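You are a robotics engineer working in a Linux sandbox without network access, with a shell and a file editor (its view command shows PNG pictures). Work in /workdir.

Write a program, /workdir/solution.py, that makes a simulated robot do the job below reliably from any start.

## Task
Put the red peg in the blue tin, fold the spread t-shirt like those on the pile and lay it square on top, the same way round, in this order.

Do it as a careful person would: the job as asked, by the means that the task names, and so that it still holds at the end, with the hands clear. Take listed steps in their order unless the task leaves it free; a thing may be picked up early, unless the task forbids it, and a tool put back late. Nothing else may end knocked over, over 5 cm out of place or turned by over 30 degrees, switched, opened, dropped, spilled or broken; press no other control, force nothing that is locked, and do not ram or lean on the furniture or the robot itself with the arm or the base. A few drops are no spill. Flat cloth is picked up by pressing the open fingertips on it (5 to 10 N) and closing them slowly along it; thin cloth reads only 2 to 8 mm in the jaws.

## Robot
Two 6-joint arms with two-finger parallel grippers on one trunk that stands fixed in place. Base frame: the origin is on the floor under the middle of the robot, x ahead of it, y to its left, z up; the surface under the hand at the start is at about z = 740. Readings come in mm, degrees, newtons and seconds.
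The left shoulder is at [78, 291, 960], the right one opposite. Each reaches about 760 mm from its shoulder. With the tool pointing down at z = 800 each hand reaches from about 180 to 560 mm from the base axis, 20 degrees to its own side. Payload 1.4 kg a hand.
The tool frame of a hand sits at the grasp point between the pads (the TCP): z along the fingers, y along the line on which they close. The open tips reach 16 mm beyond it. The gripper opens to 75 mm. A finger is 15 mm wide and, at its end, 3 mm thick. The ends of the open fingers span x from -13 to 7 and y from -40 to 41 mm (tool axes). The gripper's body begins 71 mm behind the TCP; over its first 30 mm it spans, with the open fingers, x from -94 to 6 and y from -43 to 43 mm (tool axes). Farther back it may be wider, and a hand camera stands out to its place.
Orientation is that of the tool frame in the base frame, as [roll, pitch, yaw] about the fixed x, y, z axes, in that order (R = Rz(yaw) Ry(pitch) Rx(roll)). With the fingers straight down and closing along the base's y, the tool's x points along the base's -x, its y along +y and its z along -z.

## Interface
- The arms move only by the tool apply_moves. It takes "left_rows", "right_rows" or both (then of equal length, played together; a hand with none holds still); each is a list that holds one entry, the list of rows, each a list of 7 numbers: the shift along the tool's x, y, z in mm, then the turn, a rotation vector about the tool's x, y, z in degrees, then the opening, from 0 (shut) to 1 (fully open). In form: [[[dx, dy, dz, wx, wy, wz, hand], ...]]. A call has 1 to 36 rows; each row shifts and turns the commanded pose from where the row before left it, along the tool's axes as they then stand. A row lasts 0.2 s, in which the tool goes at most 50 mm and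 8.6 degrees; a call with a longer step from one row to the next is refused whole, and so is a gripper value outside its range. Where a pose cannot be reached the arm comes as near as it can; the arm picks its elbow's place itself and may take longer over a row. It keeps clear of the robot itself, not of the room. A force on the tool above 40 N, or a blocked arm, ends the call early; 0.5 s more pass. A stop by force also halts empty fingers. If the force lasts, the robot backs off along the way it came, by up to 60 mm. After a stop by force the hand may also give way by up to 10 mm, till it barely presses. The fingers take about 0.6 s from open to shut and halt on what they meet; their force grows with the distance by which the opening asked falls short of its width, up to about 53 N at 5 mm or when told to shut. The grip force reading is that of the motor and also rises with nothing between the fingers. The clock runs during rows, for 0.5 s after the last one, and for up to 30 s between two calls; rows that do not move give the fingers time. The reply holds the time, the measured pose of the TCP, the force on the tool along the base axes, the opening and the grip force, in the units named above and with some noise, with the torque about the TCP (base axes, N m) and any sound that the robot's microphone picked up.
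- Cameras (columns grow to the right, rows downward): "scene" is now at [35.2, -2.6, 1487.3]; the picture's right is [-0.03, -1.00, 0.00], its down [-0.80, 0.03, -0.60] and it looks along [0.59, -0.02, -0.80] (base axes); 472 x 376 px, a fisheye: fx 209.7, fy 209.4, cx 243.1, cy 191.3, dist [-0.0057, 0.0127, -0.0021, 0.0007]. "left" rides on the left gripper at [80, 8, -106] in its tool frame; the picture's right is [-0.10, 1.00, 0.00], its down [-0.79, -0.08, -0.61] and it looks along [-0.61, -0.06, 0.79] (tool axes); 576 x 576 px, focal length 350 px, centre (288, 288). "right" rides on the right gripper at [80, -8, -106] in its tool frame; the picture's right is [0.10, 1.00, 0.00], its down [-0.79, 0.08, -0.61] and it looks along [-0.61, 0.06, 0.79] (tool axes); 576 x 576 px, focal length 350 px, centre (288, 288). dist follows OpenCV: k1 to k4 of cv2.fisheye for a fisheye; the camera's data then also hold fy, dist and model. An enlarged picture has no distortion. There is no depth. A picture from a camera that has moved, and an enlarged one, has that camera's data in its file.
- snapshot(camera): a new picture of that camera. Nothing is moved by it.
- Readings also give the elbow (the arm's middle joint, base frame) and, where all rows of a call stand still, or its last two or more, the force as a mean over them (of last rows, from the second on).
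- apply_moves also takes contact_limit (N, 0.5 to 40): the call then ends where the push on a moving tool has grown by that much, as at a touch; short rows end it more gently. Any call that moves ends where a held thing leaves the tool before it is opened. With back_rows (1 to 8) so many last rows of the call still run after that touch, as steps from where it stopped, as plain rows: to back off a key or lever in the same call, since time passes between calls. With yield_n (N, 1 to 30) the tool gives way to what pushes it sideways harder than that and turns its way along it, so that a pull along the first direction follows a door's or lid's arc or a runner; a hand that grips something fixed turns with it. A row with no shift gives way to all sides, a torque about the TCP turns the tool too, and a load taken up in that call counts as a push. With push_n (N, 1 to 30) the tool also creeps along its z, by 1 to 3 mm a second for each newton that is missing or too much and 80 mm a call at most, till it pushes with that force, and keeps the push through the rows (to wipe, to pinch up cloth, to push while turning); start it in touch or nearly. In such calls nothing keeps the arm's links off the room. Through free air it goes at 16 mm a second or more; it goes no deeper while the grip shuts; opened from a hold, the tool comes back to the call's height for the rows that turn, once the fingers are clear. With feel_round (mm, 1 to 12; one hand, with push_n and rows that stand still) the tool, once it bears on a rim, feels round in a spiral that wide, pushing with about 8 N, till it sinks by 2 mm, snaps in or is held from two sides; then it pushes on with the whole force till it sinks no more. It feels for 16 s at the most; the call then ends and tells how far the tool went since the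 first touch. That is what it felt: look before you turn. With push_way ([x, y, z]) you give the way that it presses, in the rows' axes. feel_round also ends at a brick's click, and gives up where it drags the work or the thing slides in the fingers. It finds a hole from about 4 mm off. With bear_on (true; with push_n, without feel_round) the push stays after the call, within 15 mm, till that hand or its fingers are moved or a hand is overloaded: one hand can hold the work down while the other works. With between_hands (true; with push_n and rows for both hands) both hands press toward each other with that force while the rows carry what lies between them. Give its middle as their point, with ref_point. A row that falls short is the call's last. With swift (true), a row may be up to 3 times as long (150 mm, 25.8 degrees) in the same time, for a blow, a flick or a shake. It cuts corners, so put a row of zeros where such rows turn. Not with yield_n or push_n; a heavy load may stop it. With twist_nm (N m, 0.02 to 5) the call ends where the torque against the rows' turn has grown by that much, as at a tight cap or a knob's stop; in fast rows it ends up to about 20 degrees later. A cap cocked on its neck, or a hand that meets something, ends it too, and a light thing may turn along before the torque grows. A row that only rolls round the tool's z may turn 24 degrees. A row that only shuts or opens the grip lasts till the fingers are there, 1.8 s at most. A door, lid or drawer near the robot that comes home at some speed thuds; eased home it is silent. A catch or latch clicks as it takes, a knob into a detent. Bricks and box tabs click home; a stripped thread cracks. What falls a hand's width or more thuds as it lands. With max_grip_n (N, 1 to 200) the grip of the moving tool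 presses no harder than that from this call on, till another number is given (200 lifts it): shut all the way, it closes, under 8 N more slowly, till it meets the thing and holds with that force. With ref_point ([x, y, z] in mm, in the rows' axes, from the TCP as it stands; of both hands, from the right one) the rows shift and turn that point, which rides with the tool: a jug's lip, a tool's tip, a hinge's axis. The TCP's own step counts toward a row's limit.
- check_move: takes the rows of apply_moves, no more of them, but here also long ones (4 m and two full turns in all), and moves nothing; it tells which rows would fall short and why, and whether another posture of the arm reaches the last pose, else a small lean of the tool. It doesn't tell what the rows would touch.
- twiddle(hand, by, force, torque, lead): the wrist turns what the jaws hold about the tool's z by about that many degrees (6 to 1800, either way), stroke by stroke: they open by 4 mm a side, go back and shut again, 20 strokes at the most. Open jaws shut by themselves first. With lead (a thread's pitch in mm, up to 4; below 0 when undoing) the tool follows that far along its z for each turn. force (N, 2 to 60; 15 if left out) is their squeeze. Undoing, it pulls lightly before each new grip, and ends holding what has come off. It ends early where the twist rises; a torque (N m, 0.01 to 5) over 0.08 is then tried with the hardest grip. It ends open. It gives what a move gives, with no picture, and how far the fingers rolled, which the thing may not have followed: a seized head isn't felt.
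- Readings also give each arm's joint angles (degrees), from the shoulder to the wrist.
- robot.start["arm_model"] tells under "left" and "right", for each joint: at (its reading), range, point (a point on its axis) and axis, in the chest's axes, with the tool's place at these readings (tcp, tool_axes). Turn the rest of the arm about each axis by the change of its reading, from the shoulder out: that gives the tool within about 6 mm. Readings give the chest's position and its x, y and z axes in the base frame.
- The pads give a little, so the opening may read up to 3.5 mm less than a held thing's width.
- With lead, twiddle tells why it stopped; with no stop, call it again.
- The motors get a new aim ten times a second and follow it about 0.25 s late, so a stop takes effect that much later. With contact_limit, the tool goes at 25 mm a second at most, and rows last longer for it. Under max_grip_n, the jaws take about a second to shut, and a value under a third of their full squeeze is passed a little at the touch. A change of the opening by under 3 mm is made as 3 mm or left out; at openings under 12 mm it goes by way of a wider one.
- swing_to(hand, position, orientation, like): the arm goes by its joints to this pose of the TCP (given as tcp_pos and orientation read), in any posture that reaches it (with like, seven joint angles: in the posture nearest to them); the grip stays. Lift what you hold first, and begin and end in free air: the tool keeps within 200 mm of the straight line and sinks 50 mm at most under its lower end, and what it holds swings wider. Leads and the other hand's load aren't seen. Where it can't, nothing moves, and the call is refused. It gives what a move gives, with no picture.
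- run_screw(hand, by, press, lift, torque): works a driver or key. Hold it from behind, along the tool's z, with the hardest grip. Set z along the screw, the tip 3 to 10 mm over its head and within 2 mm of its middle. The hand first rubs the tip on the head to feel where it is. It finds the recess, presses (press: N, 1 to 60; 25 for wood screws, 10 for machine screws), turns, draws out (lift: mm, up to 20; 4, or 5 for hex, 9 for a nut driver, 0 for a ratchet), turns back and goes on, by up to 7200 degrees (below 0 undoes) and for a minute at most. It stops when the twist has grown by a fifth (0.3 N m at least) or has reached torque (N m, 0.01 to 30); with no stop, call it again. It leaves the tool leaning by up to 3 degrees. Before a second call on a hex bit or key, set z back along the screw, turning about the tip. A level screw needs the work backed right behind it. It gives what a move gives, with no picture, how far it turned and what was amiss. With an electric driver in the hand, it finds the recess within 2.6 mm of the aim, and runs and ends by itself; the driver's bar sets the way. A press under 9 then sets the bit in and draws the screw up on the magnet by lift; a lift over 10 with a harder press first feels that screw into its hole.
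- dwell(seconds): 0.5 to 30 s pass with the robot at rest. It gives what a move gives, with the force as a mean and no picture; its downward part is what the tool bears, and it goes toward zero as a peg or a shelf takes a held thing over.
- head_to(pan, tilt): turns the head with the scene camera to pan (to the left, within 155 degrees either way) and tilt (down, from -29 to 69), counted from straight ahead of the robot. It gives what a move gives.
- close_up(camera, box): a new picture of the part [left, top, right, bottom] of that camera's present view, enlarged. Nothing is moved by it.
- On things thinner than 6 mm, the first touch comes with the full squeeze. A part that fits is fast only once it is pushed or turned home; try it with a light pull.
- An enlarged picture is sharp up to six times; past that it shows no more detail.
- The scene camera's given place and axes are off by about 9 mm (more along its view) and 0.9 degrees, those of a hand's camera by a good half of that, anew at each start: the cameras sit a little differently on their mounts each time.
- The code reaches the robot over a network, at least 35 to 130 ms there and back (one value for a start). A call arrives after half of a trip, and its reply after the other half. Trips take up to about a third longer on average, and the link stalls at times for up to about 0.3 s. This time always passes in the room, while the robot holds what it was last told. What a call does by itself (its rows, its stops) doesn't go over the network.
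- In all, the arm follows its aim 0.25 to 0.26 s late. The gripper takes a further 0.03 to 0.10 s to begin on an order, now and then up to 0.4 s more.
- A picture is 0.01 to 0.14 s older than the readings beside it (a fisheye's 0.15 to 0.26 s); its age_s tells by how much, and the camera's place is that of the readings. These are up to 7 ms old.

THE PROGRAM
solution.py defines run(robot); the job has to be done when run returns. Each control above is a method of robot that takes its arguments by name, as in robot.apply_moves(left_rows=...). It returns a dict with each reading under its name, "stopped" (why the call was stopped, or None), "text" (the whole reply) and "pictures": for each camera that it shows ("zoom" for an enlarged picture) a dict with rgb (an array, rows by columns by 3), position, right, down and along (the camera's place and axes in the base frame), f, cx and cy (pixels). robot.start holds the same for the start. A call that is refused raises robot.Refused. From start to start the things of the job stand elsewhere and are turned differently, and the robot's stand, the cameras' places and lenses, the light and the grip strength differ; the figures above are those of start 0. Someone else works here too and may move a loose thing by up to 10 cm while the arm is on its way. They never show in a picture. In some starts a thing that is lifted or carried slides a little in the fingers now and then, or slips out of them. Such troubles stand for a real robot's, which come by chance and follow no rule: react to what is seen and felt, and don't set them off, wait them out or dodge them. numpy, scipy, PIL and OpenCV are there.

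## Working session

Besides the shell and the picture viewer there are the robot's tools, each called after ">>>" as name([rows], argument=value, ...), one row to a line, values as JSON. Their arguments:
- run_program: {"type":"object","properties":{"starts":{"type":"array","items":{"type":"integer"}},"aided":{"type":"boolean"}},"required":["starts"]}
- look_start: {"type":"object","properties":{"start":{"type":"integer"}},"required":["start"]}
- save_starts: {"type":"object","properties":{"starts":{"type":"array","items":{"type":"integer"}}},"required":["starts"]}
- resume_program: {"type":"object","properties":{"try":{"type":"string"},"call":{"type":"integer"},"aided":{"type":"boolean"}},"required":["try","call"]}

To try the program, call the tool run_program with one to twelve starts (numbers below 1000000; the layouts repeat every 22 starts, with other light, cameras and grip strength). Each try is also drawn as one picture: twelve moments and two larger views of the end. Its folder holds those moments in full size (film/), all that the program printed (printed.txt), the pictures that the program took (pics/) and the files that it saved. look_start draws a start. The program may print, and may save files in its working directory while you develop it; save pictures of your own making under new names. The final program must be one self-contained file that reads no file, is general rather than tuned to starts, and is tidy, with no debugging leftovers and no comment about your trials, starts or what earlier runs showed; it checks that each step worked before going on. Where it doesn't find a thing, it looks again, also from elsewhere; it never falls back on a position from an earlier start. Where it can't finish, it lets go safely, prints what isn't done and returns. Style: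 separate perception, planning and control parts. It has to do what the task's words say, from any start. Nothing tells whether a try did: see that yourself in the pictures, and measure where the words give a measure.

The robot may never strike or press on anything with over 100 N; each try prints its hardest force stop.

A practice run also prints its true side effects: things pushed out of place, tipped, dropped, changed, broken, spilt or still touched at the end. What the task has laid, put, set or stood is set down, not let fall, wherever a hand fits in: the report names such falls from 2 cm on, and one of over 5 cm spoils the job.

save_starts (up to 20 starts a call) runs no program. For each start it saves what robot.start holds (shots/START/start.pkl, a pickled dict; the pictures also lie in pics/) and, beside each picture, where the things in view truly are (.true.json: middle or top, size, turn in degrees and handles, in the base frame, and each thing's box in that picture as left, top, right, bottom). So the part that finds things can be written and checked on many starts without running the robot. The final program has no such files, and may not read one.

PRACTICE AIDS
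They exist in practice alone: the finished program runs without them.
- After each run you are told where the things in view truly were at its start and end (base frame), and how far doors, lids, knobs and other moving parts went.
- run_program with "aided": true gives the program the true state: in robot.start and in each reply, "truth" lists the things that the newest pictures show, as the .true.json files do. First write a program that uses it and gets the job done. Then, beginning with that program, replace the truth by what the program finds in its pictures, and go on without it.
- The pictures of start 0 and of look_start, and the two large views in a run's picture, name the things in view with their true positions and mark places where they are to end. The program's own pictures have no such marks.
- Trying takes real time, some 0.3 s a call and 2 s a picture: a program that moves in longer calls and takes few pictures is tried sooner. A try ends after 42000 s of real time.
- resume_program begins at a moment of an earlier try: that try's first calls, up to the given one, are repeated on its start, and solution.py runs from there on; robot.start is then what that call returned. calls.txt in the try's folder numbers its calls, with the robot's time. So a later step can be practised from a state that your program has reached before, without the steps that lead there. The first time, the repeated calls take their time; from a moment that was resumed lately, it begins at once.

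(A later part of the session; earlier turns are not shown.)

```bash
cd /workdir; cat dev/src/10_base.py dev/src/20_perception.py
```

```text
"""Put the red peg in the blue tin, fold the t-shirt and lay it on the pile.

Lengths are in mm and angles in degrees, in the base frame. A hand's pose is the
place of its fingertips and the orientation of its tool frame.
"""
from collections import namedtuple
from contextlib import contextmanager, suppress

import cv2
import numpy as np
from scipy.ndimage import gaussian_filter1d
from scipy.optimize import least_squares
from scipy.spatial import cKDTree
from scipy.spatial.transform import Rotation

HANDS = ("left", "right")
TABLE_Z = 740.0
CLOTH_Z = TABLE_Z + 2.5
FULL_OPENING = 75.0
FINGERTIPS = np.array([3.0, 0.0, 16.0])     # in the tool frame
UP = np.array([0.0, 0.0, 1.0])

Pose = namedtuple("Pose", "tip axes")       # one pose, or a path of stacked poses


class Trouble(Exception):
    """A step cannot be carried out."""


class Slip(Trouble):
    """A move ended because what the fingers held left them."""


# A picture that makes no sense may also end a computation with one of the others.
MISHAPS = (Trouble, ArithmeticError, LookupError, ValueError, cv2.error)


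# ======================================================================
# Geometry and kinematics
# ======================================================================

def turn(vector):
    """Rotation matrices of rotation vectors given in degrees."""
    vector = np.asarray(vector, float)
    flat = Rotation.from_rotvec(vector.reshape(-1, 3), degrees=True).as_matrix()
    return flat.reshape(vector.shape + (3,))


def turn_vector(matrix):
    return Rotation.from_matrix(matrix).as_rotvec(degrees=True)


def apply(matrix, vector):
    return np.einsum("...ij,...j->...i", matrix, vector)


def inverse(matrix):
    return np.swapaxes(matrix, -1, -2)


def dot(a, b):
    return np.sum(a * b, -1)


def norm(vector):
    return np.linalg.norm(vector, axis=-1)


def unit(vector):
    return vector / np.maximum(norm(vector), 1e-9)[..., None]


def wrap(angle):
    return (angle + 180) % 360 - 180


def heading_of(vector):
    return np.degrees(np.arctan2(vector[..., 1], vector[..., 0]))


def toward(heading):
    """Level unit vectors of these headings."""
    angle = np.radians(heading)
    return np.stack([np.cos(angle), np.sin(angle), 0 * angle], -1)


def at_height(points, z):
    points = np.asarray(points, float)[..., :2]
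    return np.concatenate([points, np.broadcast_to(z, points.shape[:-1])[..., None]], -1)


def nearest_rotation(matrix):
    left, _, right = np.linalg.svd(matrix)
    return left @ right


def hand_axes(yaw, pitch=0.0, roll=0.0):
    """Fingers down, closing across the heading yaw, then leaned.

    Pitch swings the fingers toward that heading and keeps both tips level;
    roll swings them to the left of it.
    """
    yaw, pitch, roll = (np.asarray(a, float)[..., None] for a in (yaw, pitch, roll))
    return (turn(yaw * UP) @ turn(roll * [1, 0, 0]) @ turn(pitch * [0, -1, 0])
            @ np.diag([-1.0, 1.0, -1.0]))


def resample(points, step):
    """Evenly spaced rows along a polyline; the first three columns give its length."""
    points = np.asarray(points, float)
    along = np.r_[0, np.cumsum(norm(np.diff(points[:, :3], axis=0)))]
    marks = np.linspace(0, along[-1], int(np.ceil(along[-1] / step)) + 1)
    return np.stack([np.interp(marks, along, column) for column in points.T], 1)


class Frame(namedtuple("Frame", "origin heading")):
    """A level frame: u runs along the heading and v to the left of it."""

    def point(self, u, v, z=CLOTH_Z):
        u, v = np.asarray(u, float)[..., None], np.asarray(v, float)[..., None]
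        flat = (np.asarray(self.origin)[..., :2] + u * toward(self.heading)[..., :2]
                + v * toward(self.heading + 90)[..., :2])
        return at_height(flat, z)

    def local(self, points):
        offset = np.asarray(points)[..., :2] - np.asarray(self.origin)[:2]
        return np.stack([offset @ toward(self.heading + a)[:2] for a in (0, 90)], -1)

    def moved(self, u=0.0, v=0.0, by=0.0):
        return Frame(self.point(u, v)[..., :2], self.heading + by)


class Arm:
    """Kinematics of one arm, and how its true joints differ from their readings."""

    USED = [0, 1, 3, 4, 5, 6]       # the readings of the joints that exist
    STRAIGHTEST_ELBOW = 36.0
    LINK_KG = (1.3, 1.0, 0.45, 1.0)

    def __init__(self, start, hand):
        model, chest = start["arm_model"][hand], np.array(start["chest position"])
        self.home = np.array(model["at"])[self.USED]
        self.limits = np.array(model["range"])[self.USED]
        self.limits[2, 0] = self.STRAIGHTEST_ELBOW
        self.pivots = np.array(model["point"])[self.USED] + chest
        self.hinges = unit(np.array(model["axis"])[self.USED])
        self.axes = nearest_rotation(np.array(model["tool_axes"]).T)
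        self.tip = np.array(model["tcp"]) + chest + self.axes @ FINGERTIPS
        self.wrist = self.pivots[5] + self.hinges[5] * dot(
            self.pivots[4] - self.pivots[5], self.hinges[5])
        self.offset = np.zeros(6)       # true angle less reading, without load
        self.sag = np.zeros(6)          # the same for each N m of load

    def chain(self, joints):
        """The hand's pose, and the pivot and axis of every joint."""
        rotation, shift = np.eye(3), np.zeros(joints.shape[:-1] + (3,))
        pivots, hinges = [], []
        for i, (pivot, hinge) in enumerate(zip(self.pivots, self.hinges)):
            pivots.append(apply(rotation, pivot) + shift)
            hinges.append(apply(rotation, hinge) + 0 * shift)
            rotation = rotation @ turn((joints[..., i, None] - self.home[i]) * hinge)
            shift = pivots[-1] - apply(rotation, pivot)
        pose = Pose(apply(rotation, self.tip) + shift, rotation @ self.axes)
        return pose, np.stack(pivots, -2), np.stack(hinges, -2)

    def pose(self, joints):
        return self.chain(joints)[0]

    def solve(self, pose):
        """Elbow-up joint angles for a pose, and their least distance from a limit."""
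        base, shoulder, elbow, knuckle = self.pivots[:4]
        whole = pose.axes @ self.axes.T
        wrist = pose.tip + apply(whole, self.wrist - self.tip)
        pointing = apply(whole, self.hinges[5])
        heading, home_heading = heading_of(wrist - base), heading_of(self.wrist - base)

        def planar(vector, facing=home_heading):
            return vector[..., 2] + 1j * dot(vector, toward(facing))

        upper, fore, last = (planar(b - a) for a, b in (
            (shoulder, elbow), (elbow, knuckle), (knuckle, self.wrist)))
        last_turn = np.angle(planar(pointing, heading) / planar(self.hinges[5]))
        span = (planar(wrist - base, heading) - last * np.exp(1j * last_turn)
                - planar(shoulder - base))
        cosine = (abs(span) ** 2 - abs(upper) ** 2 - abs(fore) ** 2) / (2 * abs(upper * fore))
        bent = abs(fore) * np.exp(1j * np.arccos(np.clip(cosine, -1, 1)))
        upper_now = span / (abs(upper) + bent)
        turns = np.degrees(np.stack(np.broadcast_arrays(
            0, np.angle(upper_now / upper), np.angle(upper_now * bent / fore), last_turn), -1))
        across = toward(home_heading + 90)
        swivel = wrap(heading - home_heading)
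        rest = inverse(turn(swivel[..., None] * UP) @ turn(turns[..., 3:] * across)) @ whole
        fifth, sixth = self.hinges[4:]
        side = np.cross(fifth, sixth)
        leaned = apply(rest, sixth)
        lean = np.degrees(np.arctan2(leaned @ side, leaned @ sixth))
        rolled = apply(inverse(turn(lean[..., None] * fifth)) @ rest, fifth)
        roll = np.degrees(np.arctan2(rolled @ np.cross(sixth, fifth), rolled @ fifth))
        joints = wrap(self.home + np.concatenate([
            swivel[..., None] * np.sign(self.hinges[0, 2]),
            np.diff(turns, axis=-1) * np.sign(self.hinges[1:4] @ across),
            lean[..., None], roll[..., None]], -1))
        margin = np.minimum(joints - self.limits[:, 0], self.limits[:, 1] - joints).min(-1)
        return joints, margin - 100 * np.maximum(abs(cosine) - 1, 0)

    def reach(self, pose):
        """The same as solve, with each pose leaned as little as it takes to be reached."""
        leans = np.arange(3, 19, 3)[:, None, None] * toward(np.arange(0, 360, 45))
        leans = turn(np.r_[np.zeros((1, 3)), leans.reshape(-1, 3)])
        joints, margin = self.solve(Pose(pose.tip[..., None, :], leans @ pose.axes[..., None, :, :]))
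        best = np.argmax(np.minimum(margin, 0), -1)[..., None, None]
        return np.take_along_axis(joints, best, -2)[..., 0, :], margin.max(-1)

    def loads(self, joints):
        """Roughly the torque of the arm's own weight about each joint, in N m."""
        pose, pivots, hinges = self.chain(joints)
        places = ((pivots[..., 1, :] + pivots[..., 2, :]) / 2,
                  (pivots[..., 2, :] + pivots[..., 3, :]) / 2,
                  pivots[..., 4, :], pivots[..., 5, :] + 40 * pose.axes[..., 2])
        torque = 0
        for place, kg, last in zip(places, self.LINK_KG, (1, 2, 3, 5)):
            lever = place[..., None, :] - pivots
            torque = torque + dot(np.cross(lever, -9.81e-3 * kg * UP), hinges) * (np.arange(6) <= last)
        return torque

    def error(self, joints):
        """True joint angles less their readings."""
        return self.offset + self.sag * self.loads(joints)

    def bearing(self, points):
        """Heading from the arm's base to these points."""
        return heading_of(np.asarray(points)[..., :2] - self.pivots[0, :2])


# ======================================================================
# Perception
# ======================================================================

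def robust_fit(residuals, spread, scales):
    """Parameters that make the residuals small, whatever their outliers.

    Each parameter is held near zero by its spread; a residual counts as an
    outlier beyond the scale, which is stepped through from coarse to fine.
    """
    spread = np.asarray(spread, float)
    x, steps = np.zeros(len(spread)), np.eye(len(spread))
    for scale in scales:
        misfit = residuals(x * spread)
        slope = np.stack([residuals((x + 0.01 * s) * spread) - misfit for s in steps], 1) / 0.01
        weight = 0.25 / (scale ** 2 + misfit ** 2)
        x -= np.linalg.solve(slope.T @ (slope * weight[:, None]) + steps,
                             slope.T @ (weight * misfit) + x)
    return x * spread


def meet_level(origin, rays, z):
    """Where rays from an origin meet the level z."""
    return origin + rays * ((z - origin[..., 2]) / np.minimum(rays[..., 2], -0.02))[..., None]


def grown(mask, size):
    return cv2.dilate(mask.astype(np.uint8), np.ones((size, size))) > 0


def shrunk(mask, size):
    return cv2.erode(mask.astype(np.uint8), np.ones((size, size))) > 0


def blobs(mask):
    """The borders of a mask's patches, in pixels, largest first."""
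    found = cv2.findContours(mask.astype(np.uint8), cv2.RETR_EXTERNAL, cv2.CHAIN_APPROX_NONE)[0]
    found = sorted(found, key=cv2.contourArea, reverse=True)
    return [border[:, 0] + 0.5 for border in found if len(border) > 12]


def area_of(polygon):
    return cv2.contourArea(np.float32(polygon[:, :2]))


def centroid_of(polygon):
    moments = cv2.moments(np.float32(polygon[:, :2]))
    return np.array([moments["m10"], moments["m01"]]) / moments["m00"]


class View:
    """An undistorted picture, sorted into colours, with its camera's place and axes."""

    def __init__(self, picture):
        self.origin = np.array(picture["position"], float)
        self.axes = nearest_rotation(np.c_[picture["right"], picture["down"], picture["along"]])
        self.focal, self.centre = picture["f"], np.array([picture["cx"], picture["cy"]])
        r, g, b = cv2.split(cv2.GaussianBlur(np.float32(picture["rgb"]), (0, 0), 1.0))
        self.brightness, self.tints = g, np.dstack([r, g, b]) / (r + g + b + 10)[..., None]
        yellow_from = np.minimum(0.15 * (g + b + 20), 0.6 * (255 - b) + 4)
        self.cloth = (g - b > yellow_from) & (g > 0.5 * r) & (r > 35)
        self.table = (b - g > 0.02 * (g + b + 20)) & (r > 1.15 * g) & (b > 0.6 * r) & (r > 25)
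        self.red = (r > 1.9 * g) & (r > 1.6 * b) & (r > 50) & (b > 0.55 * g)
        self.blue = (b > 1.25 * r) & (b > 1.1 * g) & (b > 20)

    def rays(self, pixels):
        """Directions in the camera's own axes."""
        return at_height((pixels - self.centre) / self.focal, 1.0)

    def on_level(self, pixels, z):
        return meet_level(self.origin, self.rays(pixels) @ self.axes.T, z)

    def pixels(self, points):
        own = (points - self.origin) @ self.axes
        return self.centre + self.focal * own[..., :2] / np.maximum(own[..., 2:], 1.0)

    def covered_by(self, points):
        """Mask of the convex hull of these points."""
        mask = np.zeros(self.cloth.shape, np.uint8)
        hull = cv2.convexHull(np.int32(np.clip(self.pixels(points), -5000, 5000)))
        return cv2.fillConvexPoly(mask, hull, 1) > 0

    def from_above(self, image, frame, z, half, step):
        """An image of this view redrawn on the level z: rows go along u, columns along v."""
        marks = np.arange(-half, half + step / 2, step)
        pixels = np.float32(self.pixels(frame.point(*np.meshgrid(marks, marks, indexing="ij"), z)) - 0.5)
        return cv2.remap(np.float32(image), pixels, None, cv2.INTER_LINEAR, borderMode=cv2.BORDER_REPLICATE)

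    def cloth_edge(self, count=400):
        """Pixels where cloth borders on the bare table."""
        edge = self.cloth & ~shrunk(self.cloth, 3) & grown(shrunk(self.table, 3), 9)
        rows, columns = np.nonzero(edge & grown(shrunk(self.cloth, 7), 11))
        keep = np.linspace(0, len(rows) - 1, min(count, len(rows))).astype(int)
        return np.c_[columns[keep], rows[keep]] + 0.5


def fisheye_pixels(picture, points):
    own = (points - picture["position"]) @ np.c_[picture["right"], picture["down"], picture["along"]]
    angle = np.arctan2(norm(own[:, :2]), own[:, 2])
    angle *= 1 + sum(k * angle ** (2 * i + 2) for i, k in enumerate(picture["dist"]))
    return unit(own[:, :2]) * angle[:, None] * picture["f"] + [picture["cx"], picture["cy"]]


class Outline:
    """A closed curve in a plane that tells how far points lie outside it."""

    def __init__(self, points):
        closed = at_height(np.r_[points, points[:1]], 0)
        self.points = resample(closed, 2.0)[:-1, :2]
        tangent = np.roll(self.points, -2, 0) - np.roll(self.points, 2, 0)
        sense = np.sign(cv2.contourArea(np.float32(self.points), True))
        self.normals = unit(tangent[:, ::-1] * [1, -1]) * sense
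        self.tree = cKDTree(self.points)

    def distance(self, points):
        offset = points[..., :2]
        nearest = self.tree.query(offset)[1]
        offset = offset - self.points[nearest]
        across = dot(offset, self.normals[nearest])
        return np.where(norm(offset) > 3, np.copysign(norm(offset), across), across)


def smoothed(border):
    return gaussian_filter1d(border, 1.2, axis=0, mode="wrap")


def find_table(view):
    """The corners of the table top, as far as it is in view."""
    patches = [b for b in blobs(shrunk(view.table, 5)) if area_of(b) > 600]
    if not patches:
        raise Trouble("the table is not to be seen")
    hull = cv2.convexHull(np.float32(np.concatenate(patches)))[:, 0]
    return view.on_level(hull, TABLE_Z)


def find_shirts(view, table):
    """The borders of the spread shirt and of the pile, in pixels."""
    def area(border):
        return area_of(view.on_level(border, CLOTH_Z))

    washed_out = (view.brightness > 1.5 * np.median(view.brightness[view.table])) & ~view.table
    on_table = view.covered_by(np.r_[table, table + 25 * UP, table - [25, 0, 0]])
    borders = sorted(blobs(grown(shrunk((view.cloth | washed_out) & on_table, 3), 3)), key=area, reverse=True)
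    if len(borders) < 2 or area(borders[0]) < 300 ** 2 or area(borders[1]) < 150 ** 2:
        raise Trouble("the spread shirt and the pile are not both to be seen")
    return borders[:2]


def shirt_frame(border):
    """The frame of a spread shirt with this border: u from the hem up, v to the left."""
    middle = centroid_of(border)
    tree = cKDTree(border[:, :2])

    def lopsidedness(heading):
        frame = Frame(middle, heading)
        u, v = frame.local(border[::4]).T
        return np.mean(np.minimum(tree.query(frame.point(u, -v)[:, :2])[0], 30))

    heading = min(np.arange(-90, 90, 3.0), key=lopsidedness)
    heading = min(heading + np.arange(-3, 3, 0.25), key=lopsidedness)
    u, v = Frame(middle, heading).local(border).T
    frame = Frame(middle, wrap(heading + (180 if u[np.argmax(abs(v))] < 0 else 0)))
    return frame.moved(np.percentile(frame.local(border)[:, 0], 6))


class Shirt:
    """A flat shirt's shape, from its border in its own frame, and the place of its print."""

    def __init__(self, border, print_at):
        self.outline, self.print_at = Outline(border), print_at
        u, v = border.T
        self.length, self.half_span = u.max(), np.ptp(v) / 2
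        self.half_width = np.median(abs(v[(u > 0.1 * self.length) & (u < 0.4 * self.length)]))

    def shoulder_drop(self, v):
        """How far the shoulders lie below the top of the collar, so far from the middle line."""
        u, across = self.outline.points.T
        return self.length - np.mean(u[(abs(abs(across) - v) < 4) & (u > self.length / 2)])

    def doubled(self, length):
        """The outline when so much of the shirt is left on top and the hem lies under that."""
        border = abs(self.outline.points[:, :1] - self.length + length)
        return Outline(cv2.convexHull(np.float32(np.c_[border, self.outline.points[:, 1]]))[:, 0])


class Motif:
    """The print on the chest, which tells where a shirt lies and which way round."""

    HALF = 54.0
    LIKE = 0.6      # the least likeness at which a print counts as found

    def __init__(self, view, frame, z):
        self.patterns = {step: view.from_above(view.tints, frame, z, self.HALF, step) for step in (1, 3)}

    def match(self, view, frame, z, reach, step):
        seen = view.from_above(view.tints, frame, z, self.HALF + reach, step)
        scores = cv2.matchTemplate(seen, self.patterns[step], cv2.TM_CCOEFF_NORMED)
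        place = np.unravel_index(np.argmax(scores), scores.shape)
        return frame.moved(*(step * np.array(place) - reach)), float(scores[place])

    def locate(self, view, guess, z, reach=60, swing=36):
        """The frame at the middle of the print near a guess, and the likeness, up to 1."""
        best = guess, 0.0
        for step, reach, swing, by in ((3, reach, swing, 6), (1, 5, 6, 1.5), (1, 3, 1, 0.5)):
            best = max((self.match(view, best[0].moved(by=angle), z, reach, step)
                        for angle in np.arange(-swing, swing + by / 2, by)), key=lambda found: found[1])
        return best


# A folded shirt: a frame at the middle of its lower end, its size, and how far up it the print lies.
Slab = namedtuple("Slab", "frame length width top print_at")


def slab_corners(slab):
    return slab.frame.point(np.array([0, 1, 1, 0]) * slab.length,
                            np.array([-0.5, -0.5, 0.5, 0.5]) * slab.width, slab.top)


def border_round(view, point):
    """The border of the patch of cloth in which a point lies."""
    pixel, borders = view.pixels(point).tolist(), blobs(grown(shrunk(view.cloth, 3), 3))
    if not borders:
        raise Trouble("no cloth is to be seen")
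    return max(borders, key=lambda border: cv2.pointPolygonTest(np.float32(border), pixel, True))


def misshape(view, frame, outline):
    """How far most of a shirt's edge keeps to the outline that it should have in this frame."""
    border = border_round(view, frame.point(*centroid_of(outline.points)))
    return np.percentile(abs(outline.distance(frame.local(view.on_level(border, CLOTH_Z)))), 85)


def lower_edge(view, motif, z, across):
    """How far the cloth reaches below the print in the frame motif, at these distances from it."""
    half = 130
    cloth = view.from_above(view.cloth, motif, z, half, 1) > 0.5
    below = cloth[half::-1, np.int32(across) + half]
    return np.median(np.argmin(below, 0))


def right_edges(view, slab):
    """How far right of a slab's middle line cloth ends, all along its lower and its upper half.

    Places where the cloth does not border on the bare table are left out.
    """
    half = 170
    cloth, table = (view.from_above(mask, slab.frame.moved(slab.length / 2), slab.top, half, 1)[:, :half] > 0.5
                    for mask in (view.cloth, grown(view.table, 9)))
    first, rows = np.argmax(cloth, 1), np.arange(len(cloth))
    seen = cloth.any(1) & table[rows, first] & (abs(abs(rows - half) / slab.length - 0.25) < 0.16)
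    return [half - first[seen & part] for part in (rows < half, rows > half)]


def measure_slab(view, motif, top):
    """The folded shirt whose print lies in the frame motif."""
    border = border_round(view, motif.point(0, 0, top))
    u, v = motif.local(view.on_level(border, top - 11)).T
    beside = (u > 0.5 * u.min()) & (u < 0.7 * u.max())
    width = np.median(v[beside & (v > 0)]) - np.median(v[beside & (v < 0)])
    print_at = -np.median(u[(u < 0) & (abs(v) < 0.35 * width)])
    return Slab(motif.moved(-print_at), print_at + u.max(), width, top, print_at)


def find_print(view, border):
    """The pixel at the middle of the print that lies within a border of cloth."""
    inside = cv2.fillPoly(np.zeros(view.cloth.shape, np.uint8), [np.int32(border)], 1) > 0
    depth = cv2.distanceTransform(np.uint8(inside & ~view.cloth), cv2.DIST_L2, 5)
    cores = blobs(depth > max(0.4 * depth.max(), 2))
    if not cores:
        raise Trouble("the spread shirt's print is not to be seen")
    return centroid_of(cores[0])


def crossing(sights):
    """The point nearest to the rays through one pixel in each of several views."""
    rays = [unit(view.axes @ view.rays(pixel)) for view, pixel in sights]
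    across = [np.eye(3) - np.outer(ray, ray) for ray in rays]
    return np.linalg.solve(sum(across), sum(a @ view.origin for a, (view, _) in zip(across, sights)))


Tin = namedtuple("Tin", "centre radius height")


class Block(namedtuple("Block", "frame length width height")):
    """A box on the table. Its frame lies at its middle."""

    @property
    def centre(self):
        return self.frame.origin


def block_corners(block, base=TABLE_Z):
    u, v, z = np.meshgrid([-0.5, 0.5], [-0.5, 0.5], [0, 1])
    return block.frame.point(u * block.length, v * block.width, base + z * block.height).reshape(-1, 3)


def tin_rims(tin):
    circle = at_height(tin.centre, 0) + tin.radius * toward(np.arange(0, 360, 7.5))
    return np.r_[at_height(circle, TABLE_Z), at_height(circle, TABLE_Z + tin.height)]


def fit_silhouette(sights, corners, spread):
    """Parameters of a convex solid whose silhouettes match the borders seen in views."""
    ways = toward(np.arange(0, 360, 7.5))[:, :2].T
    seen = []
    for view, border in sights:
        outermost = border[np.argmax(border @ ways, 0)]
        inside = np.all((outermost > 3) & (outermost < np.array(view.cloth.shape[::-1]) - 3), 1)
        size = norm(corners(np.zeros(len(spread))).mean(0) - view.origin) / view.focal
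        seen.append((view, ways[:, inside], np.max(border @ ways[:, inside], 0), size))

    def misfit(x):
        points = corners(x)
        return 3 * np.concatenate([(np.max(view.pixels(points) @ way, 0) - reach) * size
                                   for view, way, reach, size in seen])

    return robust_fit(misfit, spread, (60, 30, 15, 10, 6, 4, 4, 4))


def fit_block(sights, guess, size_spread, base=TABLE_Z):
    def block(x):
        return Block(guess.frame.moved(*x[:3]), *(np.array(guess[1:]) + x[3:]))

    return block(fit_silhouette(sights, lambda x: block_corners(block(x), base),
                                [20, 20, 15, *size_spread]))


def rough_block(points, height):
    """The smallest box round points on a level, its length the longer side."""
    middle, (length, width), heading = cv2.minAreaRect(np.float32(points[:, :2]))
    if width > length:
        length, width, heading = width, length, heading + 90
    return Block(Frame(np.array(middle), (heading + 90) % 180 - 90), length, width, height)


def find_peg(view, allowed, base=TABLE_Z):
    """The red peg, lying at this height within the mask allowed."""
    for border in blobs(shrunk(grown(view.red & allowed, 5), 5)):
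        peg = rough_block(view.on_level(border, base + 8), 16.0)
        if 45 < peg.length < 110 and 8 < peg.width < 45:
            return fit_block([(view, border)], peg._replace(width=18.0), [8, 3, 1], base)
    return None


def find_tin(view, allowed, known=None):
    """The blue tin within the mask allowed; a known one lends its size."""
    parts = [b for b in blobs(grown(shrunk(view.blue & allowed, 3), 3))
             if area_of(view.on_level(b, TABLE_Z + 25)) > 300]
    if not parts:
        return None
    border = np.concatenate(parts)
    centre, radius = cv2.minEnclosingCircle(np.float32(view.on_level(border, TABLE_Z + 25)[:, :2]))
    if not 30 < radius < 110:
        return None
    size, spread = (known[1:], [0.5, 0.5]) if known else ((0.85 * radius, 40.0), [15, 15])

    def tin(x):
        return Tin(centre + x[:2], *(size + x[2:]))

    return tin(fit_silhouette([(view, border)], lambda x: tin_rims(tin(x)), [30, 30, *spread]))


Shot = namedtuple("Shot", "joints origin axes view")    # the camera's place in the hand's frame


def fingertip_shift(shots, gap):
    """How far the hand's camera truly sits from its given place, by where the tips show."""
    image = np.max([shot.view.brightness for shot in shots], 0)
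    origin, axes, view = np.mean([s.origin for s in shots], 0), shots[0].axes, shots[0].view
    equations, values = [np.eye(3) / 15], [np.zeros(3)]
    for side in (-1, 1):
        tip = np.array([3.0, side * (gap / 2 + 1.7), 0.0]) - origin
        own = tip @ axes
        left, top = np.int32(view.centre + view.focal * own[:2] / own[2]) - [35, 40]
        window = image[top:top + 85, left:left + 70]
        dark, light = np.percentile(window[-15:], 10), np.percentile(window[:8], 10)
        if light < 1.6 * dark:
            return np.zeros(3)
        border = blobs(window < (dark + light) / 2)[0]
        end = border[border[:, 1] < border[:, 1].min() + 1.5].mean(0) + [left, top - 1]
        ray = unit(axes @ view.rays(end))
        equations.append(np.eye(3) - np.outer(ray, ray))
        values.append(equations[-1] @ tip)
    return np.linalg.lstsq(np.concatenate(equations), np.concatenate(values), rcond=None)[0]


def calibrate(arms, shots, shifts, scene, border):
    """Make the hands' views of the shirt's edge agree with its border in the scene view.

    Sets the arms' joint errors and returns the scene camera's error (shift, turn),
    each hand camera's turn about the fingertips and the misfit left.
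    """
    scene_rays = scene.rays(border) @ scene.axes.T
    given = Outline(scene.on_level(border, CLOTH_Z))
    data = {}
    for hand in HANDS:
        rays, owners = [], []
        for i, shot in enumerate(shots[hand]):
            edge = shot.view.cloth_edge(110)
            edge = edge[abs(given.distance(shot.view.on_level(edge, CLOTH_Z))) < 55]
            rays.append(shot.view.rays(edge) @ shot.axes.T)
            owners += [i] * len(edge)
        joints = np.array([shot.joints for shot in shots[hand]])
        origins = np.array([shot.origin for shot in shots[hand]]) + shifts[hand]
        data[hand] = joints, arms[hand].loads(joints), origins, np.concatenate(rays), owners

    def unpack(x):
        for hand, own in zip(HANDS, x[6:].reshape(2, -1)):
            arms[hand].offset, arms[hand].sag = own[:6], np.r_[0, own[6:10], 0]
            yield hand, turn(own[10:])

    def misfit(x):
        outline = Outline(meet_level(scene.origin + x[:3], scene_rays @ turn(x[3:6]).T, CLOTH_Z))
        parts = []
        for hand, mount in unpack(x):
            arm, (joints, loads, origins, rays, owners) = arms[hand], data[hand]
            pose = arm.pose(joints + arm.offset + arm.sag * loads)
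            eye = (pose.tip + apply(pose.axes @ mount, origins))[owners]
            points = meet_level(eye, apply((pose.axes @ mount)[owners], rays), CLOTH_Z)
            blur = 0.5 + norm(points - eye) ** 2 / (eye[:, 2] - CLOTH_Z) / 600
            parts.append(outline.distance(points) / blur)
        return np.concatenate(parts)

    per_hand = [1, 1, 1, 2.5, 2.5, 2.5] + [0.12, 0.15, 0.8, 0.8] + [0.4] * 3
    x = robust_fit(misfit, [6] * 3 + [0.6] * 3 + per_hand * 2, (20, 20, 10, 10, 5, 5, 3, 2, 2, 2))
    return x[:6], dict(unpack(x)), np.median(abs(misfit(x)))
```

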